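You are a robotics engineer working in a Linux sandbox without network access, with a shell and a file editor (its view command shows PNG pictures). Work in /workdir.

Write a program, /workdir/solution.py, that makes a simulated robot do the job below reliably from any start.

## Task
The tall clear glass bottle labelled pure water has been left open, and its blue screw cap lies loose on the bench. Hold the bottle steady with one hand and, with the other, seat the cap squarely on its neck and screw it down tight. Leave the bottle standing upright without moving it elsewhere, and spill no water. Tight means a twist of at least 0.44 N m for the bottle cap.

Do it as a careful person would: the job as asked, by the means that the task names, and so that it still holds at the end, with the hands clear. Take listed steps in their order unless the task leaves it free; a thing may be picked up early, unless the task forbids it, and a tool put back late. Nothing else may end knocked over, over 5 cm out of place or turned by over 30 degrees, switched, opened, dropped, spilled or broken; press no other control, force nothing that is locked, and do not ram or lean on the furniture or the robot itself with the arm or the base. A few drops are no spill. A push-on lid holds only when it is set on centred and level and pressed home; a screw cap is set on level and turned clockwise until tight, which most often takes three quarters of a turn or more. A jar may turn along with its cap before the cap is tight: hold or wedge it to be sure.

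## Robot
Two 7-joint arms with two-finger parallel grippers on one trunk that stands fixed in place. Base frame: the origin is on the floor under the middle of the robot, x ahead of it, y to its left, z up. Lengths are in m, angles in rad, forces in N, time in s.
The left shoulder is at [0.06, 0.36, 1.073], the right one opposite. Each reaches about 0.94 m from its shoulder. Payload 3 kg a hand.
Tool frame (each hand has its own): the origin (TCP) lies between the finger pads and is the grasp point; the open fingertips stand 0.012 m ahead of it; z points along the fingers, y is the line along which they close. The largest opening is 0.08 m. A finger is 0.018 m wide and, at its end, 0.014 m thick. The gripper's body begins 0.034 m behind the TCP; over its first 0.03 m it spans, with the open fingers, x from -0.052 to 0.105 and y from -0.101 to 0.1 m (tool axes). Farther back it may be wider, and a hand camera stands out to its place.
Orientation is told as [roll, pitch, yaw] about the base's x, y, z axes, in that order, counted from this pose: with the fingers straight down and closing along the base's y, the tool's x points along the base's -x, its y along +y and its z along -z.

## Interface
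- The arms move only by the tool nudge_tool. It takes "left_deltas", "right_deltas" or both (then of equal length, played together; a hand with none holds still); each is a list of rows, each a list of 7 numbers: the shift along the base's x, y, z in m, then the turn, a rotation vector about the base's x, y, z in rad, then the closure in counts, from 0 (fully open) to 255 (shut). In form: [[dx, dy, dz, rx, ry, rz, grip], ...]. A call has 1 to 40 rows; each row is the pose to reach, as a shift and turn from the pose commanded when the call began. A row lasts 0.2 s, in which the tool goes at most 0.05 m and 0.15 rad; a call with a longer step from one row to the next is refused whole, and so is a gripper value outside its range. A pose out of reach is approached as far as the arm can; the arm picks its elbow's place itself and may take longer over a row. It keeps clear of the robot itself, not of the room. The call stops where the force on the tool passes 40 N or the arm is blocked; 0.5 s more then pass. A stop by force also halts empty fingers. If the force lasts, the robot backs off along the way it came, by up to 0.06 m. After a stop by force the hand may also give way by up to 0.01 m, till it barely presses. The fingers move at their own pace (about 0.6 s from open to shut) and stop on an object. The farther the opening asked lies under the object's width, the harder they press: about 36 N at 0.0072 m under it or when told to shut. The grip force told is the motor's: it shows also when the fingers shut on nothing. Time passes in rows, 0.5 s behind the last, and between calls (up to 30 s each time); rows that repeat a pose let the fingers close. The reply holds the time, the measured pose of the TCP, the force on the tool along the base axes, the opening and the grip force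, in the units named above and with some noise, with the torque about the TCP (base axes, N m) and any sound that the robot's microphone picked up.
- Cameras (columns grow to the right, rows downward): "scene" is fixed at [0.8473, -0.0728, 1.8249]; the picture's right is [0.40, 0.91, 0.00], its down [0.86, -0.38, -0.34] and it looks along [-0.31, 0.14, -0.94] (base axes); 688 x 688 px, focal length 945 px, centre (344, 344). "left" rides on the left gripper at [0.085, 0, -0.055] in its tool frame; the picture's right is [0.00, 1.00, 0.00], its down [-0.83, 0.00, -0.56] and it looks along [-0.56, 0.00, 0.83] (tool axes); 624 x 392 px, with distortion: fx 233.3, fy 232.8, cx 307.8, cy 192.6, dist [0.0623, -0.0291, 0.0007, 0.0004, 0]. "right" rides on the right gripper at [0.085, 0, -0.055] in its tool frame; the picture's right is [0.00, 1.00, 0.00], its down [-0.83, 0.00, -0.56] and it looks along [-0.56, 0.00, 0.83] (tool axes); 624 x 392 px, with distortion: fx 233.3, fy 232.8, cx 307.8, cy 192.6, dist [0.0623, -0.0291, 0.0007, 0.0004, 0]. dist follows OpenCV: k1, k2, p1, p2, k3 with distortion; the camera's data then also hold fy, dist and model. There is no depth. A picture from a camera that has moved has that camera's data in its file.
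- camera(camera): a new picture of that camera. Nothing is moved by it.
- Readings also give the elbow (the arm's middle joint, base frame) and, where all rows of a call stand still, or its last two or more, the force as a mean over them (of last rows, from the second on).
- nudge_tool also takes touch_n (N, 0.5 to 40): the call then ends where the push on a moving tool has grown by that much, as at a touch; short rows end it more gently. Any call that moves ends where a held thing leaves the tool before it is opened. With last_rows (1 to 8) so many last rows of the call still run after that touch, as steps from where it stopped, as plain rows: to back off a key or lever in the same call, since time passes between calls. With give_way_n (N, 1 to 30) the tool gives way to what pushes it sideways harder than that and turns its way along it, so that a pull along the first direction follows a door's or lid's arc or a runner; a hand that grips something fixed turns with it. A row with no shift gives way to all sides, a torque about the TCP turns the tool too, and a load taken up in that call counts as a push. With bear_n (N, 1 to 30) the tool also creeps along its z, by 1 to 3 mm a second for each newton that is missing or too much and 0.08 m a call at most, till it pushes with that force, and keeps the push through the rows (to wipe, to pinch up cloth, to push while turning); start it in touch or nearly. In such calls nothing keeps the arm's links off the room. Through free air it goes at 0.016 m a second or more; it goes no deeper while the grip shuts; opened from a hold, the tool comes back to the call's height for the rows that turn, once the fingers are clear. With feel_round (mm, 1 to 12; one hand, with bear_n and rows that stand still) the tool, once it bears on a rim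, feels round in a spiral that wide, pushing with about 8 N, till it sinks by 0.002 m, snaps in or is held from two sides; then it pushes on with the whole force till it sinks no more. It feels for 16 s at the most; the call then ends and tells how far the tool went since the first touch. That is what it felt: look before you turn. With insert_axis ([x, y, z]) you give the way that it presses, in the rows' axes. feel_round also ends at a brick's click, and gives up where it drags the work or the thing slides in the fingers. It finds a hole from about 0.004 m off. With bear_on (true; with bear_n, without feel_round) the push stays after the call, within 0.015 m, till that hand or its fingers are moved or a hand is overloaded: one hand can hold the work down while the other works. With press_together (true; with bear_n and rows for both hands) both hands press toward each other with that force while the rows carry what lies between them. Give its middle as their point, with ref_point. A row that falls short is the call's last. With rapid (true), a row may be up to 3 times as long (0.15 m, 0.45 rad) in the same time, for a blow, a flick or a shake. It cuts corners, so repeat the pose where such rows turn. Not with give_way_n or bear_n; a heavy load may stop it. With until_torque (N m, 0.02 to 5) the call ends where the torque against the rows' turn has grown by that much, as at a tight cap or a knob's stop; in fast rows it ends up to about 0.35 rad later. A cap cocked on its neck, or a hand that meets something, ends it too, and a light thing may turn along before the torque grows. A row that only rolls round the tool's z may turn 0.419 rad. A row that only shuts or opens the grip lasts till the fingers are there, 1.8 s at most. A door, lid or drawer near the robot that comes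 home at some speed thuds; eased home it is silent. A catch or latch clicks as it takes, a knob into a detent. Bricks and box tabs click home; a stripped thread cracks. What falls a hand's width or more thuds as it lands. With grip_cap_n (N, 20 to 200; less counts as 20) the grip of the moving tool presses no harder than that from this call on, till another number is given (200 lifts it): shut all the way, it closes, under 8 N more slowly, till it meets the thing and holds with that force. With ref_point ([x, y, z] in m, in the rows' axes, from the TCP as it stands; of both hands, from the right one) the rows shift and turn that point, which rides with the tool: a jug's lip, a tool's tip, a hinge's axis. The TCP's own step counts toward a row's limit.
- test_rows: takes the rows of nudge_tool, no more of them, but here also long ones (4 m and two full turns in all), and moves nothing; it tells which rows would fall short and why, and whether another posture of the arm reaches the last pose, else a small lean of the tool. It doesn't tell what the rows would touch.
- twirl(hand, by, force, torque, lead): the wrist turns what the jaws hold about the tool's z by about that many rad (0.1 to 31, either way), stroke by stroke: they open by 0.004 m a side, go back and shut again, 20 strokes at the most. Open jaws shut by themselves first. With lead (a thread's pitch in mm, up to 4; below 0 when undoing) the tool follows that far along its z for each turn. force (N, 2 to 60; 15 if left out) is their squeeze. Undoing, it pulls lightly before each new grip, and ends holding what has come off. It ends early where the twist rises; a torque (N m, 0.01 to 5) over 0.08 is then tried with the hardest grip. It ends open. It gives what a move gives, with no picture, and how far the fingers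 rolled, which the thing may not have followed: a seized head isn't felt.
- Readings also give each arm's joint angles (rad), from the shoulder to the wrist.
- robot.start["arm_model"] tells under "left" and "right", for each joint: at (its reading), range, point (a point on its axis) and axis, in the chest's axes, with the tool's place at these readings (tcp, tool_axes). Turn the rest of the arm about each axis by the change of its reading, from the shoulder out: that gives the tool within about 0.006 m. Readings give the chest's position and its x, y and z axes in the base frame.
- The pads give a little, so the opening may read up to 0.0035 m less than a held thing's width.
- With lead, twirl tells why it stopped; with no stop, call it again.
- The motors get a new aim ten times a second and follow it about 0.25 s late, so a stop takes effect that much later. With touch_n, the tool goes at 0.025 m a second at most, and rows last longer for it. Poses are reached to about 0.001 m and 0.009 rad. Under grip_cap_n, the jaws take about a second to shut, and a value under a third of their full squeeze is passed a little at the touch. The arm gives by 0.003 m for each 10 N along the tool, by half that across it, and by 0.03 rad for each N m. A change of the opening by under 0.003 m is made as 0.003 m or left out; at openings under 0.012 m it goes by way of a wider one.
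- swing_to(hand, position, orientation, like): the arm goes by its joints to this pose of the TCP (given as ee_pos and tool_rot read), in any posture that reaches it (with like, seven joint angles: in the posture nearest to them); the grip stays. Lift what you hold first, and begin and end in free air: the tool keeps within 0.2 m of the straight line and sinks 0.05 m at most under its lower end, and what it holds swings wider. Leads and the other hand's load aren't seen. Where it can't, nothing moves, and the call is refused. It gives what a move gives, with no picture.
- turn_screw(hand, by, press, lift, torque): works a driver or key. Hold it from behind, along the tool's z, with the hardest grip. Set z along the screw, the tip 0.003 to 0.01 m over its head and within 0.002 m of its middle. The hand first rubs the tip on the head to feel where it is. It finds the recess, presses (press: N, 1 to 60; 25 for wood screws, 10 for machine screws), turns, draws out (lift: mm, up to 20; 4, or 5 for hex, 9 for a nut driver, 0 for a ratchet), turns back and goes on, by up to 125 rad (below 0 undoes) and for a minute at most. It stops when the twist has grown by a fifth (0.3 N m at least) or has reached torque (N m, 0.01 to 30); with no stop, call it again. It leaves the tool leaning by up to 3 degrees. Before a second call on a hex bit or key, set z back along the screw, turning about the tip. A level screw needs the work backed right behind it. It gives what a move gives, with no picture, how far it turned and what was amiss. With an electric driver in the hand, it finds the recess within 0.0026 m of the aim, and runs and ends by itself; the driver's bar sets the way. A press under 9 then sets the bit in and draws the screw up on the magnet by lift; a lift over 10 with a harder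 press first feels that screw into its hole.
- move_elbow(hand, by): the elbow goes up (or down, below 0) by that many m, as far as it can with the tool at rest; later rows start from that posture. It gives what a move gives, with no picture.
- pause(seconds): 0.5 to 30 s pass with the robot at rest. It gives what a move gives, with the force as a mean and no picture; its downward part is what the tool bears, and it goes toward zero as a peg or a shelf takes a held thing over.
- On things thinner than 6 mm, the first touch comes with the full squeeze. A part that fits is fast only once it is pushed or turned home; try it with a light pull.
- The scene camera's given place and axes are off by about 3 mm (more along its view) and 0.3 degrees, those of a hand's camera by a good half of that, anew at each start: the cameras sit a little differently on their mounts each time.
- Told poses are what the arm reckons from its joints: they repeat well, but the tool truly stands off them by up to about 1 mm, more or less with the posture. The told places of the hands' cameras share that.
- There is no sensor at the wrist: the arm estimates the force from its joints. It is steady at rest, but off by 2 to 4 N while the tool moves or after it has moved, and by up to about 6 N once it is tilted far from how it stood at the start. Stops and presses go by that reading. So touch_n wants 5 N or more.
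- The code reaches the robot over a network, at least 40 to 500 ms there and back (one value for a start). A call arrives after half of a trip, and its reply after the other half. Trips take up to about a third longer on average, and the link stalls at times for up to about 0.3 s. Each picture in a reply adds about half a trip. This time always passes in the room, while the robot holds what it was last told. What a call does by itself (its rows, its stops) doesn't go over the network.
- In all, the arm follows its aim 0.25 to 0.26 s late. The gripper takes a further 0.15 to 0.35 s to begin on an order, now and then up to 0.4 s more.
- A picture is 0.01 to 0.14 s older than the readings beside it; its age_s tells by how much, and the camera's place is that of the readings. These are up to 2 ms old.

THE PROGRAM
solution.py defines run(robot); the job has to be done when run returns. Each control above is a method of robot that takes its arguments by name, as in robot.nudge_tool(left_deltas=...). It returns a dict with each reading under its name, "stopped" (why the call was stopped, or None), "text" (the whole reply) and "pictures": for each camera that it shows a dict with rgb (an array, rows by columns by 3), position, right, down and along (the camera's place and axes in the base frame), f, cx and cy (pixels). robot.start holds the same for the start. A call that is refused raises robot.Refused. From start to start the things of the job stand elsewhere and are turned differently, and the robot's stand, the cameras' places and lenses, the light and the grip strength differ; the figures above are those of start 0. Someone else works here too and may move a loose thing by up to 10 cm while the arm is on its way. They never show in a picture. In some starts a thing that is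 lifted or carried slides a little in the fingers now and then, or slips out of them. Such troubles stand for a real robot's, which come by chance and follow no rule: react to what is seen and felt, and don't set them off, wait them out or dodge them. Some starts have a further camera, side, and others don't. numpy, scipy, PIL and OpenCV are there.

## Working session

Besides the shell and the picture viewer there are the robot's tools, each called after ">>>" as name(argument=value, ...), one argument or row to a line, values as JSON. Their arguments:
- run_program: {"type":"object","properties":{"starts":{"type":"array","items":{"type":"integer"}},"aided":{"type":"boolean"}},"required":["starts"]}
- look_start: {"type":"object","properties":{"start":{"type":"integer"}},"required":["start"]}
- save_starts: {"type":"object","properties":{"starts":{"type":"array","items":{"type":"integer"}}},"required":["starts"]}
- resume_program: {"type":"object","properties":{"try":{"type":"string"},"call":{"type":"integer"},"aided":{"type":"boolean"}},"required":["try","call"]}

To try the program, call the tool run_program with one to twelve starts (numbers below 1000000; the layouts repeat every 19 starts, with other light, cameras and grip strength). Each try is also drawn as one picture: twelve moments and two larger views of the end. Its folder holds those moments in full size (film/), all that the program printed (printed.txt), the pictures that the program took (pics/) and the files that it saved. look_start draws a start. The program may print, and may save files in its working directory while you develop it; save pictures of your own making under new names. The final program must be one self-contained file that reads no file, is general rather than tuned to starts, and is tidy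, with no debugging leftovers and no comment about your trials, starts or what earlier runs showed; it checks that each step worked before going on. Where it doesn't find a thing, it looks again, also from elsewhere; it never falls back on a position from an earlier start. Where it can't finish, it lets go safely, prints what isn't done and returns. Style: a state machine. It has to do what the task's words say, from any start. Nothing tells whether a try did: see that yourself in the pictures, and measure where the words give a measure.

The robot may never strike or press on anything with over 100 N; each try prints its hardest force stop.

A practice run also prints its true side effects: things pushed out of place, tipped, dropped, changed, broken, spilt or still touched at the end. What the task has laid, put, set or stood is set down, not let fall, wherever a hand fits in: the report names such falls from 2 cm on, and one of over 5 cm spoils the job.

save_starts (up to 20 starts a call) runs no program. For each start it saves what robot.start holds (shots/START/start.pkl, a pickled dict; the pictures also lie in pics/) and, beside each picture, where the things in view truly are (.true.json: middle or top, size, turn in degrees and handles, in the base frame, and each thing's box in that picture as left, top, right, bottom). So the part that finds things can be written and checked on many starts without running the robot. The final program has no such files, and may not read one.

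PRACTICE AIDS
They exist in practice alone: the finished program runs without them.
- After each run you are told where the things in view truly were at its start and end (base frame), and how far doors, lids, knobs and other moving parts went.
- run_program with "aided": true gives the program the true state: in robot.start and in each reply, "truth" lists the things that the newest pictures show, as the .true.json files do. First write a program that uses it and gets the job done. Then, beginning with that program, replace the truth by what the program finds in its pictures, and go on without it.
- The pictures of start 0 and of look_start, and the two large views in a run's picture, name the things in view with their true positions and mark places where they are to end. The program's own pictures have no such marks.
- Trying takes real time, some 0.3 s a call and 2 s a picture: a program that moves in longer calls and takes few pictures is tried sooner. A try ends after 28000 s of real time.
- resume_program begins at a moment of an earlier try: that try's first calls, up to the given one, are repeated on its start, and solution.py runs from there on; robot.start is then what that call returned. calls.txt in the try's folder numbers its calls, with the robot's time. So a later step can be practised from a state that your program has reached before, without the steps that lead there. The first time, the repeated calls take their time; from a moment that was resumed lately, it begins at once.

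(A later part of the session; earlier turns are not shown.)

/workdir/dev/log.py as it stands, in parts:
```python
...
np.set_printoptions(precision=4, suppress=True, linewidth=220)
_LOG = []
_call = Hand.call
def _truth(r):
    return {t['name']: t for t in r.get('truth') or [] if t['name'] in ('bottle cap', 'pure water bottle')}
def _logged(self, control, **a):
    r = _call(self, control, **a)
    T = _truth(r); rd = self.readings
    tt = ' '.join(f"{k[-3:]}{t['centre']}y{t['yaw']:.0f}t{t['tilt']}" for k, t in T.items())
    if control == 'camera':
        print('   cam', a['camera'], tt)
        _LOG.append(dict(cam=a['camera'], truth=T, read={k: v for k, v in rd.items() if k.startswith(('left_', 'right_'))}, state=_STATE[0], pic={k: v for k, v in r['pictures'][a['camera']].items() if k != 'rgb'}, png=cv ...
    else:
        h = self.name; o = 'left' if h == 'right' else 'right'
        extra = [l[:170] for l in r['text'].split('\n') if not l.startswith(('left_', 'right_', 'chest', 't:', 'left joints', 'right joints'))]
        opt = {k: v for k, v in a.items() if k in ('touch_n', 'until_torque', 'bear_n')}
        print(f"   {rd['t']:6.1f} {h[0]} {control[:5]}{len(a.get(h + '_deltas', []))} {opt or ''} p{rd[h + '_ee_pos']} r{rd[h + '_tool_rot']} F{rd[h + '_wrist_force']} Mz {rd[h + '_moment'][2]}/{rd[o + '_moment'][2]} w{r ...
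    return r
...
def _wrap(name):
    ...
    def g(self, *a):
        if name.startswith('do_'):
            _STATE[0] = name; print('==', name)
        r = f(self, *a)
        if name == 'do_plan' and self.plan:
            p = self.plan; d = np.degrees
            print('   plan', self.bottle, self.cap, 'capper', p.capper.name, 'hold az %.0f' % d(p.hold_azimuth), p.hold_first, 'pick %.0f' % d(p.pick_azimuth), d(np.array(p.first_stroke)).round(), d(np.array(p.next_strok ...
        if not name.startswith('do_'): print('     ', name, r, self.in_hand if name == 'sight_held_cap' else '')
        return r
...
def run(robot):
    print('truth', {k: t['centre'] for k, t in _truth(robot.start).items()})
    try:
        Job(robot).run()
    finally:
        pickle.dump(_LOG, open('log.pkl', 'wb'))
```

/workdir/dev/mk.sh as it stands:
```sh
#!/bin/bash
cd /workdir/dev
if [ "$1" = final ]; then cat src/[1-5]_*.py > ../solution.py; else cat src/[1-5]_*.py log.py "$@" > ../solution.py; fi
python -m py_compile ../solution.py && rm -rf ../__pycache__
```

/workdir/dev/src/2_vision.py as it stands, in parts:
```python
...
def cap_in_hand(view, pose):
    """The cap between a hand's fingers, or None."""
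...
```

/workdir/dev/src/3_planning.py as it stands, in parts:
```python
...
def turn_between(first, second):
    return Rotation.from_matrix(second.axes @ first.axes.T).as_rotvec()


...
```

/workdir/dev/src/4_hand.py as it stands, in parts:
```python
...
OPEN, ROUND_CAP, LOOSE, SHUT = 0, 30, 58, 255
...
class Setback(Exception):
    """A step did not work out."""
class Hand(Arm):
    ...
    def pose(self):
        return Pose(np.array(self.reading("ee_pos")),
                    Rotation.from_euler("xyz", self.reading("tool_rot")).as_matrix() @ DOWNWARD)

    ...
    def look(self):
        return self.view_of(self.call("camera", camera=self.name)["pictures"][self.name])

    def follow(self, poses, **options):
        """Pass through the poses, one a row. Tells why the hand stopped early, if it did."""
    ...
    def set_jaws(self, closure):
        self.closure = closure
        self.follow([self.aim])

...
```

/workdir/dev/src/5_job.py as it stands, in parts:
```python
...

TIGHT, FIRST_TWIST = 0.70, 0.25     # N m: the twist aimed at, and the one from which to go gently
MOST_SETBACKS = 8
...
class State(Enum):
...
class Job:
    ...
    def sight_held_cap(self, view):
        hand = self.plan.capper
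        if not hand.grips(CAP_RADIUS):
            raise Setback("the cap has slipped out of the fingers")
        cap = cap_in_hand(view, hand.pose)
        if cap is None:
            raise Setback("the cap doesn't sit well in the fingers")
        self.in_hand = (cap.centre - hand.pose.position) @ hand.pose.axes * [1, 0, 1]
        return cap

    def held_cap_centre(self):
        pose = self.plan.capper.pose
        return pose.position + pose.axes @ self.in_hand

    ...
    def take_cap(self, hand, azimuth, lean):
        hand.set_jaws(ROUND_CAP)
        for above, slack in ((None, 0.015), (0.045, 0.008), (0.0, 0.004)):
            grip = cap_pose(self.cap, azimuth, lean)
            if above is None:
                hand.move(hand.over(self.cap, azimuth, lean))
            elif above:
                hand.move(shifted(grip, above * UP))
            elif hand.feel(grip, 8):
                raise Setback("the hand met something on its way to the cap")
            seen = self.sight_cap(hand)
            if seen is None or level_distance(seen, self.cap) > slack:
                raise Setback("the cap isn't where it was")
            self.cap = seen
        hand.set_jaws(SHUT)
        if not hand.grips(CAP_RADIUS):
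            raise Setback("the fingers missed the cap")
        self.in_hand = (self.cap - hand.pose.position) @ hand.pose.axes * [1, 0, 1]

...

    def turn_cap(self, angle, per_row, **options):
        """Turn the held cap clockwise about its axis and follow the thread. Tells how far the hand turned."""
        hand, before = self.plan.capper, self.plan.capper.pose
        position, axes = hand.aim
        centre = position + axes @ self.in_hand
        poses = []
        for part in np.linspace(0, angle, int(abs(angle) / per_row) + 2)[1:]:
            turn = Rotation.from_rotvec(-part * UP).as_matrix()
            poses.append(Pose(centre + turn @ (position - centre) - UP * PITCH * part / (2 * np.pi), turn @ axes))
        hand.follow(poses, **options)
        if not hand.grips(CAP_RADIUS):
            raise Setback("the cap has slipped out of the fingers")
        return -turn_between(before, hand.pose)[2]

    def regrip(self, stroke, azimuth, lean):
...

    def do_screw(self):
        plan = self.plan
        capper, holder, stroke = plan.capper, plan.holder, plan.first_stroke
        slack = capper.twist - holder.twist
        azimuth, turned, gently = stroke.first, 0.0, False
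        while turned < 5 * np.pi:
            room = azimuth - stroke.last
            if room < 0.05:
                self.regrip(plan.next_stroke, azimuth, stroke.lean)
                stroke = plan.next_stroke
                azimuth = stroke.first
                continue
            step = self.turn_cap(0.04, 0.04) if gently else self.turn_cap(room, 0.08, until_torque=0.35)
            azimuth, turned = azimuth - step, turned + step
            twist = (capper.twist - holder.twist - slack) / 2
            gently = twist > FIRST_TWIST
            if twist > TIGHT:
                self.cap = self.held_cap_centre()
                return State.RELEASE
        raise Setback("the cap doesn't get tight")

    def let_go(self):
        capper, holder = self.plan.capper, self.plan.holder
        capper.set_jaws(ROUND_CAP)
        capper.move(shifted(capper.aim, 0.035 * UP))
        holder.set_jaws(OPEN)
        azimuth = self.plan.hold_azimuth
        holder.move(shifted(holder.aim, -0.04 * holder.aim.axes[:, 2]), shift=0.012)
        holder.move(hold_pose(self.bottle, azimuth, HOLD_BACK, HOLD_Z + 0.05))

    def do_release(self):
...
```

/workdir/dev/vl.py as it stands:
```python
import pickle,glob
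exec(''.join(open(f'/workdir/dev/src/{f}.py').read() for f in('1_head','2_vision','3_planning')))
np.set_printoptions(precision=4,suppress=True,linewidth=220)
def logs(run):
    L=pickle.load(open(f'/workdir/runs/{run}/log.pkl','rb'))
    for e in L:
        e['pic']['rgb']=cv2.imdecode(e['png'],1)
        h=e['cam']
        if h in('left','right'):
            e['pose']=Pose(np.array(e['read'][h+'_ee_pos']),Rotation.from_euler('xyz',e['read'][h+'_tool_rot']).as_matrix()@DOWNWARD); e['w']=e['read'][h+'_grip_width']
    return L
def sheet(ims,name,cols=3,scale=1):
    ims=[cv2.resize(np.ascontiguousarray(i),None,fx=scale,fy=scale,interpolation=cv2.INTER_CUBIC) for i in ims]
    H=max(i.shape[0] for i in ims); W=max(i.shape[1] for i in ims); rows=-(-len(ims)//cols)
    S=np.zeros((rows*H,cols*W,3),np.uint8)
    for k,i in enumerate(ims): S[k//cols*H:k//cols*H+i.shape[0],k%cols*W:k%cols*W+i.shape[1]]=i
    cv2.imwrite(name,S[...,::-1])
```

View /workdir/dev/a.png

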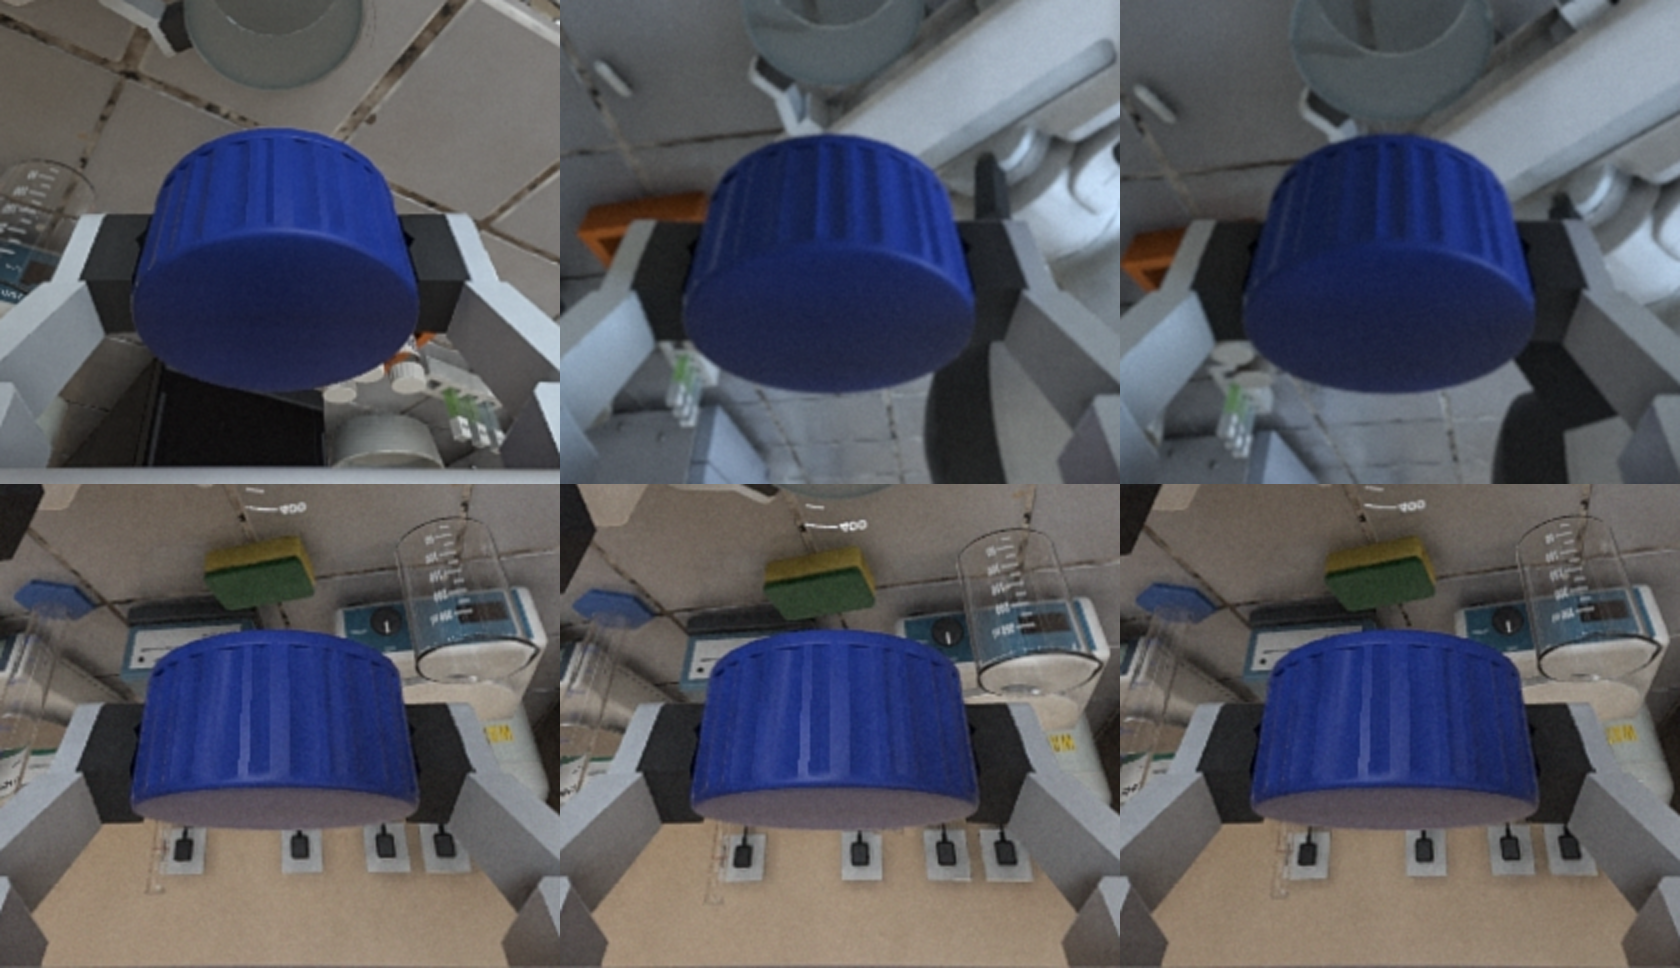

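```bash
cd /workdir; sed -e 's/the torque grew by the amount asked; the commanded pose is now the measured one//' -e 's/, /,/g' -e 's/ q\[.*//' runs/010_start3/printed.txt | cut -c1-200 | sed -n '8,78p' | grep -v "cam \|sight_bottle"
```

```text
   plan [ 0.6847 -0.1931  0.9361] [0.7393 0.0997 0.8725] capper left hold az 41 True pick -21 [ 21. -13. -70.] [ 26.  -1. -82.]
== do_hold
      2.0 r nudge1  p[0.5825,-0.367,1.2479] r[0.002,0.0,0.0] F[-0.1,0.0,0.0] Mz -0.01/0.01 w0.08 tle[0.683,-0.195,0.946]y31t0 cap[0.74,0.1,0.872]y-90t0 
      5.6 r swing0  p[0.5942,-0.2712,1.1921] r[0.511,1.571,-1.918] F[4.5,0.4,1.4] Mz 0.41/0.18 w0.08 tle[0.683,-0.195,0.946]y31t0 cap[0.74,0.1,0.872]y-90t0 
      7.2 r nudge5  p[0.5933,-0.2715,1.1114] r[1.031,1.571,-1.398] F[4.4,-0.1,2.1] Mz 0.59/0.13 w0.08 tle[0.683,-0.195,0.946]y31t0 cap[0.74,0.1,0.872]y-90t0 
      water [ 0.6835 -0.1916  0.9333] 1.0
      9.8 r nudge9  p[0.5926,-0.2703,0.9251] r[1.063,1.569,-1.368] F[3.7,1.3,1.4] Mz 0.35/0.11 w0.08 tle[0.683,-0.195,0.946]y31t0 cap[0.74,0.1,0.872]y-90t0 
      water [ 0.685  -0.1929  0.9363] 0.88
     11.7 r nudge4  p[0.6429,-0.2286,0.9251] r[0.712,1.569,-1.717] F[4.6,0.0,0.5] Mz 0.34/0.14 w0.08 tle[0.683,-0.195,0.946]y31t0 cap[0.74,0.1,0.872]y-90t0 
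      water [ 0.6842 -0.1936  0.9361] 1.0
     13.2 r nudge3  p[0.6593,-0.2144,0.9245] r[0.628,1.569,-1.801] F[4.6,0.0,0.9] Mz 0.48/0.14 w0.08 tle[0.683,-0.195,0.946]y31t0 cap[0.74,0.1,0.872]y-90t0 
     14.2 r nudge2  p[0.6601,-0.2147,0.9257] r[0.716,1.569,-1.714] F[4.5,0.2,0.9] Mz 0.34/0.13 w0.08 tle[0.683,-0.195,0.946]y31t0 cap[0.74,0.1,0.872]y-90t0 
     16.3 r nudge8 {'touch_n': 6.0} p[0.677,-0.2001,0.9252] r[0.647,1.569,-1.782] F[2.9,-0.8,0.7] Mz 0.31/0.14 w0.08 tle[0.683,-0.195,0.946]y31t0 cap[0.74,0.1,0.872]y-90t0 
     18.0 r nudge1  p[0.6771,-0.2004,0.9253] r[0.705,1.569,-1.726] F[3.3,-0.8,0.9] Mz 0.35/0.14 w0.0757 tle[0.683,-0.195,0.946]y31t0 cap[0.74,0.1,0.872]y-90t0 
      water [ 0.6832 -0.1941  0.9357] 1.0
== do_pick
     19.5 l nudge1  p[0.6795,0.1554,1.1748] r[0.0,0.0,0.0] F[1.1,0.4,-0.5] Mz 0.13/0.34 w0.0709 tle[0.683,-0.195,0.946]y31t0 cap[0.74,0.1,0.872]y-90t0 
     21.6 l nudge7  p[0.7388,0.0995,1.0876] r[0.0,-0.361,-0.365] F[0.5,-1.8,0.8] Mz 0.17/0.3 w0.0709 tle[0.683,-0.195,0.946]y31t0 cap[0.74,0.1,0.872]y-90t0 
      sight_cap [0.7396 0.0998 0.8725] 
     24.0 l nudge8  p[0.7394,0.1003,0.923] r[0.0,-0.363,-0.365] F[0.0,0.3,0.7] Mz 0.4/0.27 w0.0709 tle[0.683,-0.195,0.946]y31t0 cap[0.74,0.1,0.872]y-90t0 
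      sight_cap [0.7407 0.0999 0.8725] 
     28.1 l nudge16 {'touch_n': 8} p[0.7409,0.1004,0.8782] r[0.0,-0.363,-0.365] F[0.3,0.7,0.9] Mz -0.01/0.34 w0.0709 tle[0.683,-0.195,0.946]y31t0 cap[0.74,0.1,0.872]y-90t0 
      sight_cap [0.742  0.099  0.8725] 
     29.9 l nudge1  p[0.741,0.1005,0.8781] r[0.0,-0.363,-0.365] F[0.3,0.7,1.0] Mz -0.01/0.35 w0.0522 tle[0.683,-0.195,0.946]y31t0 cap[0.74,0.1,0.873]y-90t0 
     32.3 l nudge9  p[0.7419,0.0991,1.0876] r[0.0,-0.363,-0.365] F[0.4,-1.3,2.0] Mz 0.09/0.37 w0.0522 tle[0.683,-0.195,0.946]y31t0 cap[0.741,0.099,1.082]y-90t0 
== do_seat
     35.4 l nudge13  p[0.6841,-0.1944,1.0869] r[-0.003,-0.42,-0.227] F[-0.2,-0.9,0.1] Mz 0.31/0.37 w0.0522 tle[0.683,-0.195,0.946]y31t0 cap[0.684,-0.195,1.081]y-82t3 
     36.6 l nudge3  p[0.6822,-0.1941,1.0577] r[0.0,-0.365,-0.223] F[0.1,-0.9,1.9] Mz 0.47/0.32 w0.0522 tle[0.683,-0.195,0.946]y31t0 cap[0.682,-0.194,1.052]y-82t0 
      sight_held_cap Cap(centre=array([ 0.6853,-0.1953, 1.0505]),axis=array([0.,0.,1.]),misfit=np.float64(0.013778682356903472)) [-0.0005 -0.      0.0079]
      water [ 0.685  -0.195   0.9364] 0.97
     37.9 l nudge2  p[0.6806,-0.1943,1.0573] r[0.0,-0.365,-0.223] F[0.6,0.0,0.0] Mz 0.39/0.33 w0.0522 tle[0.683,-0.195,0.946]y31t0 cap[0.68,-0.194,1.052]y-82t0 
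     38.9 l nudge2  p[0.6807,-0.193,1.0561] r[0.0,-0.365,-0.223] F[0.8,-0.2,0.6] Mz 0.39/0.35 w0.0522 tle[0.683,-0.195,0.946]y31t0 cap[0.68,-0.193,1.051]y-82t0 
     40.5 l nudge11 {'touch_n': 6.0} p[0.6808,-0.1933,1.0498] r[0.0,-0.365,-0.223] F[1.2,0.0,1.1] Mz 0.35/0.31 w0.0522 tle[0.683,-0.195,0.946]y31t0 cap[0.68,-0.193,1.044]y-82t0 ["stopped in row 6 (lef
     41.8 l nudge8 {'touch_n': 6.0} p[0.6806,-0.1937,1.0499] r[-0.004,-0.36,-0.221] F[1.2,-0.2,3.2] Mz 0.22/0.24 w0.0522 tle[0.683,-0.195,0.946]y31t0 cap[0.68,-0.194,1.045]y-82t0 ["stopped in row 4 (l
      sight_held_cap Cap(centre=array([ 0.6837,-0.1949, 1.0429]),axis=array([0.,0.,1.]),misfit=np.float64(0.013707091430135307)) [-0.0007 -0.      0.0077]
     43.1 l nudge2  p[0.6834,-0.1942,1.0586] r[0.007,-0.358,-0.234] F[1.3,-0.8,0.9] Mz 0.13/0.28 w0.0522 tle[0.683,-0.195,0.946]y31t0 cap[0.683,-0.195,1.053]y-82t1 
      sight_held_cap Cap(centre=array([ 0.6866,-0.1956, 1.0512]),axis=array([0.,0.,1.]),misfit=np.float64(0.013210188200842783)) [-0.0006 -0.      0.0081]
      water [ 0.6851 -0.1952  0.9359] 0.97
     44.4 l nudge2  p[0.6834,-0.1944,1.0563] r[0.005,-0.358,-0.234] F[0.9,-1.4,1.1] Mz 0.2/0.27 w0.0522 tle[0.683,-0.195,0.946]y31t0 cap[0.683,-0.195,1.051]y-82t0 
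     45.4 l nudge2  p[0.6835,-0.1935,1.0576] r[0.005,-0.358,-0.234] F[0.8,-1.2,1.7] Mz 0.2/0.23 w0.0522 tle[0.683,-0.195,0.946]y31t0 cap[0.683,-0.194,1.052]y-82t0 
     47.9 l nudge11 {'touch_n': 6.0} p[0.6831,-0.1944,1.0325] r[0.0,-0.36,-0.232] F[0.3,-2.1,-3.9] Mz 0.22/0.42 w0.0522 tle[0.683,-0.195,0.946]y31t0 cap[0.683,-0.195,1.027]y-83t0 ["stopped in row 10 (
     49.3 l nudge3 {'touch_n': 6.0} p[0.6836,-0.1933,1.0327] r[0.0,-0.358,-0.223] F[-0.2,-0.6,0.9] Mz 0.16/0.44 w0.0522 tle[0.683,-0.194,0.946]y31t0 cap[0.683,-0.194,1.027]y-82t0 ["stopped in row 3 (l
      sight_held_cap Cap(centre=array([ 0.6871,-0.1945, 1.0252]),axis=array([0.,0.,1.]),misfit=np.float64(0.013656592249853525)) [-0.0008 -0.      0.0083]
== do_screw
     52.8 l nudge13 {'until_torque': 0.35} p[0.684,-0.1921,1.0325] r[0.0,-0.363,-1.222] F[-1.2,-3.5,0.8] Mz 0.21/0.39 w0.0522 tle[0.683,-0.193,0.946]y31t0 cap[0.683,-0.192,1.027]y-139t0 
     53.7 l nudge1  p[0.6863,-0.1908,1.0321] r[0.002,-0.355,-1.224] F[0.9,-0.1,0.6] Mz 0.16/0.46 w0.0623 tle[0.683,-0.194,0.946]y31t0 cap[0.683,-0.194,1.027]y-140t0 
     57.1 l nudge14  p[0.6842,-0.1961,1.0316] r[0.004,-0.45,-0.026] F[0.0,-0.3,2.1] Mz 0.27/0.34 w0.0623 tle[0.683,-0.194,0.946]y31t0 cap[0.683,-0.194,1.027]y-140t0 
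     58.8 l nudge1  p[0.685,-0.1952,1.0316] r[0.007,-0.45,-0.028] F[-0.5,2.9,2.6] Mz 0.14/0.35 w0.0527 tle[0.683,-0.195,0.946]y31t0 cap[0.683,-0.196,1.027]y-140t0 
     63.3 l nudge18 {'until_torque': 0.35} p[0.6846,-0.1957,1.0307] r[0.0,-0.449,-1.424] F[-2.3,-0.3,0.7] Mz 0.24/0.35 w0.0527 tle[0.683,-0.194,0.946]y31t0 cap[0.684,-0.195,1.026]y140t0 
     64.7 l nudge1  p[0.6854,-0.1955,1.0305] r[0.005,-0.45,-1.428] F[0.6,0.1,-0.8] Mz 0.15/0.35 w0.0617 tle[0.683,-0.194,0.946]y31t0 cap[0.683,-0.194,1.026]y140t0 
     68.3 l nudge15  p[0.6845,-0.1954,1.0303] r[0.004,-0.452,-0.021] F[1.1,-1.4,0.9] Mz 0.28/0.36 w0.0617 tle[0.683,-0.194,0.946]y31t0 cap[0.683,-0.194,1.026]y140t0 
     70.0 l nudge1  p[0.6846,-0.1951,1.0301] r[0.007,-0.45,-0.029] F[0.1,2.0,1.2] Mz 0.29/0.31 w0.0526 tle[0.683,-0.195,0.946]y31t0 cap[0.683,-0.195,1.026]y139t0 
     74.2 l nudge18 {'until_torque': 0.35} p[0.6838,-0.1954,1.0291] r[0.005,-0.45,-1.426] F[-0.8,0.8,1.4] Mz 0.1/0.24 w0.0526 tle[0.683,-0.195,0.946]y31t0 cap[0.683,-0.195,1.025]y59t0 
     75.5 l nudge1  p[0.6846,-0.1962,1.0294] r[0.005,-0.45,-1.426] F[1.0,0.0,0.2] Mz 0.12/0.37 w0.0616 tle[0.683,-0.194,0.946]y31t0 cap[0.683,-0.194,1.025]y60t0 
     79.2 l nudge15  p[0.6836,-0.1957,1.0299] r[0.0,-0.449,-0.019] F[0.6,-0.1,0.5] Mz 0.2/0.31 w0.0616 tle[0.683,-0.194,0.946]y31t0 cap[0.683,-0.194,1.025]y59t0 
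     80.8 l nudge1  p[0.6838,-0.195,1.0297] r[0.004,-0.45,-0.028] F[0.5,1.7,1.3] Mz 0.32/0.25 w0.0522 tle[0.683,-0.195,0.946]y31t0 cap[0.683,-0.195,1.025]y59t0 
```

```bash
cd /workdir/dev; python - <<'E'
p='src/5_job.py'; s=open(p).read()
old=s[s.index("    def do_screw"):s.index("    def let_go")]
new='''    def do_screw(self):
        plan = self.plan
        capper, holder, stroke = plan.capper, plan.holder, plan.first_stroke
        unloaded = [capper.twist - holder.twist]
        azimuth, turned, twist = stroke.first, 0.0, 0.0
        gentle_until, firm_since = 0.0, None
        while turned < 5 * np.pi:
            room = azimuth - stroke.last
            if room < 0.05:
                self.regrip(plan.next_stroke, azimuth, stroke.lean)
                unloaded.append(capper.twist - holder.twist)
                stroke = plan.next_stroke
                azimuth = stroke.first
                continue
            if turned < gentle_until:
                step, stopped = self.turn_cap(np.clip((TIGHT + 0.2 - twist) / 14, 0.02, 0.06))
            else:
                step, stopped = self.turn_cap(room, until_torque=0.35)
            azimuth, turned = azimuth - step, turned + step
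            twist = (capper.twist - holder.twist - np.mean(unloaded)) / 2
            if stopped or twist > FIRST_TWIST:
                gentle_until = turned + 0.3
            if twist > FIRM and firm_since is None:
                firm_since = turned
            if twist > TIGHT or (twist > FIRM and turned > firm_since + 0.35):
                self.cap = self.held_cap_centre()
                return State.RELEASE
        raise Setback("the cap doesn't get tight")

'''
s=s.replace(old,new)
s=s.replace('''    def turn_cap(self, angle, per_row, **options):''','''    def turn_cap(self, angle, **options):''').replace("int(abs(angle) / per_row)","int(abs(angle) / 0.08)").replace("        hand.follow(poses, **options)\n","        stopped = hand.follow(poses, **options)\n").replace("return -turn_between(before, hand.pose)[2]","return -turn_between(before, hand.pose)[2], stopped")
s=s.replace("TIGHT, FIRST_TWIST = 0.70, 0.25 ","TIGHT, FIRM, FIRST_TWIST = 0.72, 0.52, 0.25 ")
s=s.replace('''        cap = cap_in_hand(view, hand.pose)
        if cap is None:
            raise Setback("the cap doesn't sit well in the fingers")
        self.in_hand = (cap.centre - hand.pose.position) @ hand.pose.axes * [1, 0, 1]
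        return cap
''','')
s=s.replace('''            self.cap = seen
        hand.set_jaws(SHUT)
''','''            if above != 0:
                self.cap = seen
        hand.set_jaws(SHUT)
        hand.look()
''')
open(p,'w').write(s)
p='log.py'; s=open(p).read()
s=s.replace("_LOG = []","""_LOG = []
import builtins
_F = open('log.txt', 'w')
def _p(*a):
    builtins.print(*[str(x).replace(', ', ',') for x in a], file=_F, flush=True)
def print(*a):
    _p('!!', *a); builtins.print(*a)""").replace("        print(","        _p(").replace("; print(","; _p(").replace(": print(",": _p(").replace("    print('truth'","    _p('truth'")
s=s.replace("def print(*a):\n    _p('!!', *a); builtins._p(*a)","def print(*a):\n    _p('!!', *a); builtins.print(*a)")
s=s.replace("extra = [l[:170] for","extra = [l.replace('; the commanded pose is now the measured one','').replace('the force on the tool changed by as much as was asked; the commanded pose now lies on the row\\'s line, as far along as the tool got','touch')[:170] for")
open(p,'w').write(s)
E
grep -n "print" log.py; ./mk.sh
```

```text
6:np.set_printoptions(precision=4, suppress=True, linewidth=220)
11:    builtins.print(*[str(x).replace(', ', ',') for x in a], file=_F, flush=True)
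12:def print(*a):
13:    _p('!!', *a); builtins.print(*a)
```

>>> run_program(
  starts=[2,4,6,13,15,28],
  aided=true,
)

```text
start 2: the program ran to its end; ended at 8 s after 2 calls; force stops 0; side effects: none; picture: runs/011_start2/film.png
truly, at the start (base frame, m): pure water bottle middle [0.707, -0.257, 0.946], turned 131.0 degrees; bottle cap middle [0.74, 0.05, 0.872], turned -90.0 degrees
truly, at the end (base frame, m): pure water bottle middle [0.707, -0.257, 0.946], turned 131.0 degrees; bottle cap middle [0.74, 0.05, 0.872], turned -90.0 degrees; medium beaker middle [0.885, -0.16, 0.907], turned -70.0 degrees; vial cap middle [0.891, 0.082, 0.918], turned -84.0 degrees; stir bar middle [0.888, -0.061, 0.864], turned -70.0 degrees; vial cap middle [0.889, 0.124, 0.918], turned -92.0 degrees; sample vial middle [0.891, 0.082, 0.892], turned -84.0 degrees; sample vial middle [0.889, 0.124, 0.892], turned -92.0 degrees; vial cap middle [0.887, 0.166, 0.918], turned -100.0 degrees; vial cap middle [0.931, 0.126, 0.918], turned -76.0 degrees; stirrer dial middle [0.936, -0.209, 0.894], turned to 0.0 degrees (shut 0.0, open 180.0); sample vial middle [0.887, 0.166, 0.892], turned -100.0 degrees; vial rack middle [0.91, 0.125, 0.873], turned -87.0 degrees; sample vial middle [0.931, 0.126, 0.892], turned -76.0 degrees; sponge middle [0.875, -0.3, 0.873]; spare computer power button middle [1.034, 0.132, 1.028], slid to -0.0 (shut 0.0, open 0.002)
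truly, parts that move: stirrer dial turns from 0 (shut) to 180 (open) degrees: 0 at the start, 0 to 0 on the way, 0 at the end; spare computer power button slides from 0 (shut) to 2 (open) mm: -0 at the start, -0 to -0 on the way, -0 at the end
PICK: the right hand fell short of its goal

start 4: the program ran to its end; ended at 11 s after 6 calls; force stops 0; side effects: none; picture: runs/011_start4/film.png
truly, at the start (base frame, m): pure water bottle middle [0.8, -0.008, 0.946], turned 46.0 degrees; measuring cylinder middle [0.99, -0.39, 0.985], turned -90.0 degrees
truly, at the end (base frame, m): pure water bottle middle [0.8, -0.008, 0.946], turned 46.0 degrees; medium beaker middle [0.985, -0.06, 0.907], turned -70.0 degrees; sponge middle [0.975, -0.2, 0.873]; bottle cap middle [0.84, 0.15, 0.872], turned -90.0 degrees; stir bar middle [0.988, 0.039, 0.864], turned -70.0 degrees; stirrer dial middle [1.036, -0.109, 0.894], turned to 0.0 degrees (shut 0.0, open 180.0); vial cap middle [0.991, 0.182, 0.918], turned -84.0 degrees; sample vial middle [0.991, 0.182, 0.892], turned -84.0 degrees; measuring cylinder middle [0.99, -0.39, 0.985], turned -90.0 degrees; mixer cup middle [1.08, -0.28, 0.951], slid to -0.0 (shut 0.0, open 0.004); vortex mixer middle [1.08, -0.28, 0.899], turned -95.0 degrees; magnetic stirrer middle [1.14, -0.07, 0.895], turned -88.0 degrees; vial cap middle [0.989, 0.224, 0.918], turned -92.0 degrees; sample vial middle [0.989, 0.224, 0.892], turned -92.0 degrees; vial rack middle [1.01, 0.225, 0.873], turned -87.0 degrees; vial cap middle [1.031, 0.226, 0.918], turned -76.0 degrees
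truly, parts that move: stirrer dial turns from 0 (shut) to 180 (open) degrees: 0 at the start, 0 to 0 on the way, 0 at the end; mixer cup slides from 0 (shut) to 4 (open) mm: -0 at the start, -0 to -0 on the way, -0 at the end
HOLD: the bottle isn't where it was

start 6: the program ran to its end; ended at 9 s after 3 calls; force stops 0; side effects: none; picture: runs/011_start6/film.png
truly, at the start (base frame, m): pure water bottle middle [0.775, -0.153, 0.946], turned 34.0 degrees; bottle cap middle [0.79, 0.1, 0.872], turned -90.0 degrees; measuring cylinder middle [0.94, -0.44, 0.985], turned -90.0 degrees
truly, at the end (base frame, m): pure water bottle middle [0.775, -0.153, 0.946], turned 34.0 degrees; bottle cap middle [0.79, 0.1, 0.872], turned -90.0 degrees; vial cap middle [0.941, 0.132, 0.918], turned -84.0 degrees; vial cap middle [0.939, 0.174, 0.918], turned -92.0 degrees; vial cap middle [0.937, 0.216, 0.918], turned -100.0 degrees; sample vial middle [0.941, 0.132, 0.892], turned -84.0 degrees; sample vial middle [0.939, 0.174, 0.892], turned -92.0 degrees; vial cap middle [0.981, 0.176, 0.918], turned -76.0 degrees; sample vial middle [0.937, 0.216, 0.892], turned -100.0 degrees; vial rack middle [0.96, 0.175, 0.873], turned -87.0 degrees; sample vial middle [0.981, 0.176, 0.892], turned -76.0 degrees; stir bar middle [0.938, -0.011, 0.864], turned -70.0 degrees; spare computer power button middle [1.084, 0.182, 1.028], slid to -0.0 (shut 0.0, open 0.002); medium beaker middle [0.935, -0.11, 0.907], turned -70.0 degrees; syringe plunger middle [0.931, 0.296, 0.865], slid to -0.0 (shut 0.0, open 0.06); glass syringe middle [0.937, 0.374, 0.865], turned 86.0 degrees
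truly, parts that move: spare computer power button slides from 0 (shut) to 2 (open) mm: -0 at the start, -0 to -0 on the way, -0 at the end; syringe plunger slides from 0 (shut) to 60 (open) mm: -0 at the start, -0 to -0 on the way, -0 at the end
PICK: the cap isn't where it was

start 13: the program ran to its end; ended at 21 s after 15 calls; force stops 0; side effects: stock water is still touched; picture: runs/011_start13/film.png
truly, at the start (base frame, m): pure water bottle middle [0.752, -0.158, 0.946], turned 35.0 degrees; bottle cap middle [0.79, 0.1, 0.872], turned -90.0 degrees
truly, at the end (base frame, m): pure water bottle middle [0.752, -0.158, 0.946], turned 35.0 degrees; medium beaker middle [0.935, -0.11, 0.907], turned -70.0 degrees; sponge middle [0.925, -0.25, 0.873]; bottle cap middle [0.79, 0.1, 0.872], turned -90.0 degrees; vial cap middle [0.941, 0.132, 0.918], turned -84.0 degrees; vial cap middle [0.939, 0.174, 0.918], turned -92.0 degrees; stirrer dial middle [0.986, -0.159, 0.894], turned to 0.0 degrees (shut 0.0, open 180.0); vial cap middle [0.937, 0.216, 0.918], turned -100.0 degrees; sample vial middle [0.941, 0.132, 0.892], turned -84.0 degrees; stir bar middle [0.938, -0.011, 0.864], turned -70.0 degrees; sample vial middle [0.939, 0.174, 0.892], turned -92.0 degrees; vial cap middle [0.981, 0.176, 0.918], turned -76.0 degrees; sample vial middle [0.937, 0.216, 0.892], turned -100.0 degrees; vial rack middle [0.96, 0.175, 0.873], turned -87.0 degrees; sample vial middle [0.981, 0.176, 0.892], turned -76.0 degrees; spare computer power button middle [1.084, 0.182, 1.028], slid to -0.0 (shut 0.0, open 0.002)
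truly, parts that move: stirrer dial turns from 0 (shut) to 180 (open) degrees: 0 at the start, 0 to 0 on the way, 0 at the end; mixer cup slides from 0 (shut) to 4 (open) mm: -0 at the start, -0 to -0 on the way, -0 at the end; spare computer power button slides from 0 (shut) to 2 (open) mm: -0 at the start, -0 to -0 on the way, -0 at the end
PICK: the cap isn't where it was

start 15: the program ran to its end; ended at 7 s after 2 calls; force stops 0; side effects: none; picture: runs/011_start15/film.png
truly, at the start (base frame, m): pure water bottle middle [0.818, -0.186, 0.946], turned -50.0 degrees; bottle cap middle [0.79, 0.1, 0.872], turned -90.0 degrees; vial cap middle [0.939, 0.174, 0.918], turned -92.0 degrees; vial cap middle [0.937, 0.216, 0.918], turned -100.0 degrees; vial cap middle [0.941, 0.132, 0.918], turned -84.0 degrees; sample vial middle [0.939, 0.174, 0.892], turned -92.0 degrees; sample vial middle [0.937, 0.216, 0.892], turned -100.0 degrees; sample vial middle [0.941, 0.132, 0.892], turned -84.0 degrees
truly, at the end (base frame, m): pure water bottle middle [0.818, -0.186, 0.946], turned -50.0 degrees; bottle cap middle [0.79, 0.1, 0.872], turned -90.0 degrees; vial cap middle [0.941, 0.132, 0.918], turned -84.0 degrees; vial cap middle [0.939, 0.174, 0.918], turned -92.0 degrees; sample vial middle [0.941, 0.132, 0.892], turned -84.0 degrees; vial cap middle [0.937, 0.216, 0.918], turned -100.0 degrees; sample vial middle [0.939, 0.174, 0.892], turned -92.0 degrees; vial cap middle [0.981, 0.176, 0.918], turned -76.0 degrees; stir bar middle [0.938, -0.011, 0.864], turned -70.0 degrees; sample vial middle [0.937, 0.216, 0.892], turned -100.0 degrees; vial rack middle [0.96, 0.175, 0.873], turned -87.0 degrees; medium beaker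 middle [0.935, -0.11, 0.907], turned -70.0 degrees; sample vial middle [0.981, 0.176, 0.892], turned -76.0 degrees; spare computer power button middle [1.084, 0.182, 1.028], slid to -0.0 (shut 0.0, open 0.002); syringe plunger middle [0.931, 0.296, 0.865], slid to -0.0 (shut 0.0, open 0.06); stirrer dial middle [0.986, -0.159, 0.894], turned to 0.0 degrees (shut 0.0, open 180.0)
truly, parts that move: spare computer power button slides from 0 (shut) to 2 (open) mm: -0 at the start, -0 to -0 on the way, -0 at the end; syringe plunger slides from 0 (shut) to 60 (open) mm: -0 at the start, -0 to -0 on the way, -0 at the end; stirrer dial turns from 0 (shut) to 180 (open) degrees: 0 at the start, 0 to 0 on the way, 0 at the end
PICK: the right hand fell short of its goal

start 28: the program ran to its end; ended at 9 s after 6 calls; force stops 0; side effects: none; picture: runs/011_start28/film.png
truly, at the start (base frame, m): pure water bottle middle [0.723, -0.128, 0.946], turned 159.0 degrees
truly, at the end (base frame, m): pure water bottle middle [0.723, -0.128, 0.946], turned 159.0 degrees; medium beaker middle [0.935, -0.16, 0.907], turned -70.0 degrees; sponge middle [0.925, -0.3, 0.873]; bottle cap middle [0.79, 0.05, 0.872], turned -90.0 degrees; stir bar middle [0.938, -0.061, 0.864], turned -70.0 degrees; stirrer dial middle [0.986, -0.209, 0.894], turned to 0.0 degrees (shut 0.0, open 180.0); measuring cylinder middle [0.94, -0.49, 0.985], turned -90.0 degrees; vial cap middle [0.941, 0.082, 0.918], turned -84.0 degrees; sample vial middle [0.941, 0.082, 0.892], turned -84.0 degrees; mixer cup middle [1.03, -0.38, 0.951], slid to -0.0 (shut 0.0, open 0.004); vortex mixer middle [1.03, -0.38, 0.899], turned -95.0 degrees; vial cap middle [0.939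, 0.124, 0.918], turned -92.0 degrees
truly, parts that move: stirrer dial turns from 0 (shut) to 180 (open) degrees: 0 at the start, 0 to 0 on the way, 0 at the end; mixer cup slides from 0 (shut) to 4 (open) mm: -0 at the start, -0 to -0 on the way, -0 at the end
HOLD: the bottle isn't where it was
```

```bash
cd /workdir; for s in 2 4 6 13 15 28; do echo "#### $s"; tail -n 9 runs/011_start$s/log.txt | sed 's/ tle\[[^ ]*//; s/ cap\[[^ ]*//' | cut -c1-330; done
```

```text
#### 2
      find_bottle [ 0.7076 -0.261   0.9371] 
      find_cap [0.7403 0.0478 0.8725] 
== do_plan
   plan [ 0.7076 -0.261   0.9371] [0.7403 0.0478 0.8725] capper right hold az -61 False pick 25 [  3.  72. -54.] [  0.  72. -54.]
== do_pick
      1.9 r nudge1  p[0.4944,-0.312,1.2668] r[0.0,0.0,0.0] F[0.0,0.1,0.0] Mz 0.0/0.01 w0.071 
      7.7 r nudge19  p[0.6707,-0.0538,1.1376] r[0.005,-0.117,0.316] F[0.3,-0.5,-0.2] Mz -0.05/-0.02 w0.071 ['right hand out of reach,approached as far as the arm can: row 13 (row 13: the arm would meet the other arm; short by 0.022 m and 0.017 rad)']
!! PICK: the right hand fell short of its goal
== do_recover
#### 4
   cam right
      water [ 0.8024 -0.0076  0.9336] 1.0
      sight_bottle [ 0.8024 -0.0076  0.9336] 
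     10.5 r nudge9  p[0.7273,-0.1006,0.9244] r[2.838,1.571,0.592] F[-3.0,-1.3,0.1] Mz -0.02/0.16 w0.0799 
   cam right
      water [0.793  0.009  0.9333] 0.49
      sight_bottle None 
!! HOLD: the bottle isn't where it was
== do_recover
#### 6
== do_plan
   plan [ 0.7751 -0.1509  0.9397] [0.7896 0.0994 0.8725] capper right hold az -53 False pick 26 [ 23.  79. -47.] [  0.  79. -47.]
== do_pick
      1.9 r nudge1  p[0.5751,-0.3466,1.1763] r[0.0,0.0,0.002] F[0.0,-0.2,-0.1] Mz 0.0/0.0 w0.071 
      8.1 r nudge20  p[0.7896,0.0996,1.0868] r[0.002,-0.496,0.461] F[-1.0,-0.2,-2.2] Mz 0.23/-0.11 w0.071 
   cam right
      sight_cap None 
!! PICK: the cap isn't where it was
== do_recover
#### 13
      water [ 0.7523 -0.1574  0.9358] 1.0
      sight_bottle [ 0.7523 -0.1574  0.9358] 
== do_pick
     18.1 l nudge1  p[0.6109,0.214,1.249] r[0.0,0.0,0.0] F[2.1,-0.4,-0.5] Mz 0.17/-0.49 w0.071 
     21.2 l nudge12  p[0.7924,0.1005,1.0875] r[0.0,-0.49,-0.339] F[0.3,-1.9,1.7] Mz 0.09/-0.51 w0.071 
   cam left
      sight_cap None 
!! PICK: the cap isn't where it was
== do_recover
#### 15
      find_bottle [ 0.819  -0.185   0.9382] 
      find_cap [0.7862 0.0996 0.8725] 
== do_plan
   plan [ 0.819  -0.185   0.9382] [0.7862 0.0996 0.8725] capper right hold az -53 False pick 27 [ 21.  76. -50.] [  5.  65. -39.]
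== do_pick
      1.6 r nudge1  p[0.487,-0.3281,1.2287] r[0.0,0.0,0.0] F[0.2,0.3,0.2] Mz 0.0/0.0 w0.0711 
      7.0 r nudge22  p[0.7654,0.0704,1.0968] r[0.005,-0.445,0.426] F[-2.0,0.4,-0.7] Mz -0.07/-0.02 w0.0711 ['right hand out of reach,approached as far as the arm can: row 19 (row 19: the arm would meet the other arm; short by 0.01 m and 0.017 rad)']
!! PICK: the right hand fell short of its goal
== do_recover
#### 28
   cam right
      water [ 0.7241 -0.1261  0.9331] 1.0
      sight_bottle [ 0.7241 -0.1261  0.9331] 
      9.2 r nudge9  p[0.6402,-0.2118,0.925] r[2.688,1.564,0.333] F[0.4,1.0,-1.1] Mz -0.02/0.09 w0.08 
   cam right
      water [ 0.7165 -0.0984  0.9364] 0.52
      sight_bottle None 
!! HOLD: the bottle isn't where it was
== do_recover
```

```bash
cd /workdir/dev; cat > t4.py <<'E'
exec(open('vl.py').read())
sheet([logs(f'011_start{s}')[-1]['pic']['rgb'] for s in(4,28,6,13)],'a.png',2)
E
python t4.py
```

```text
(no output)
```

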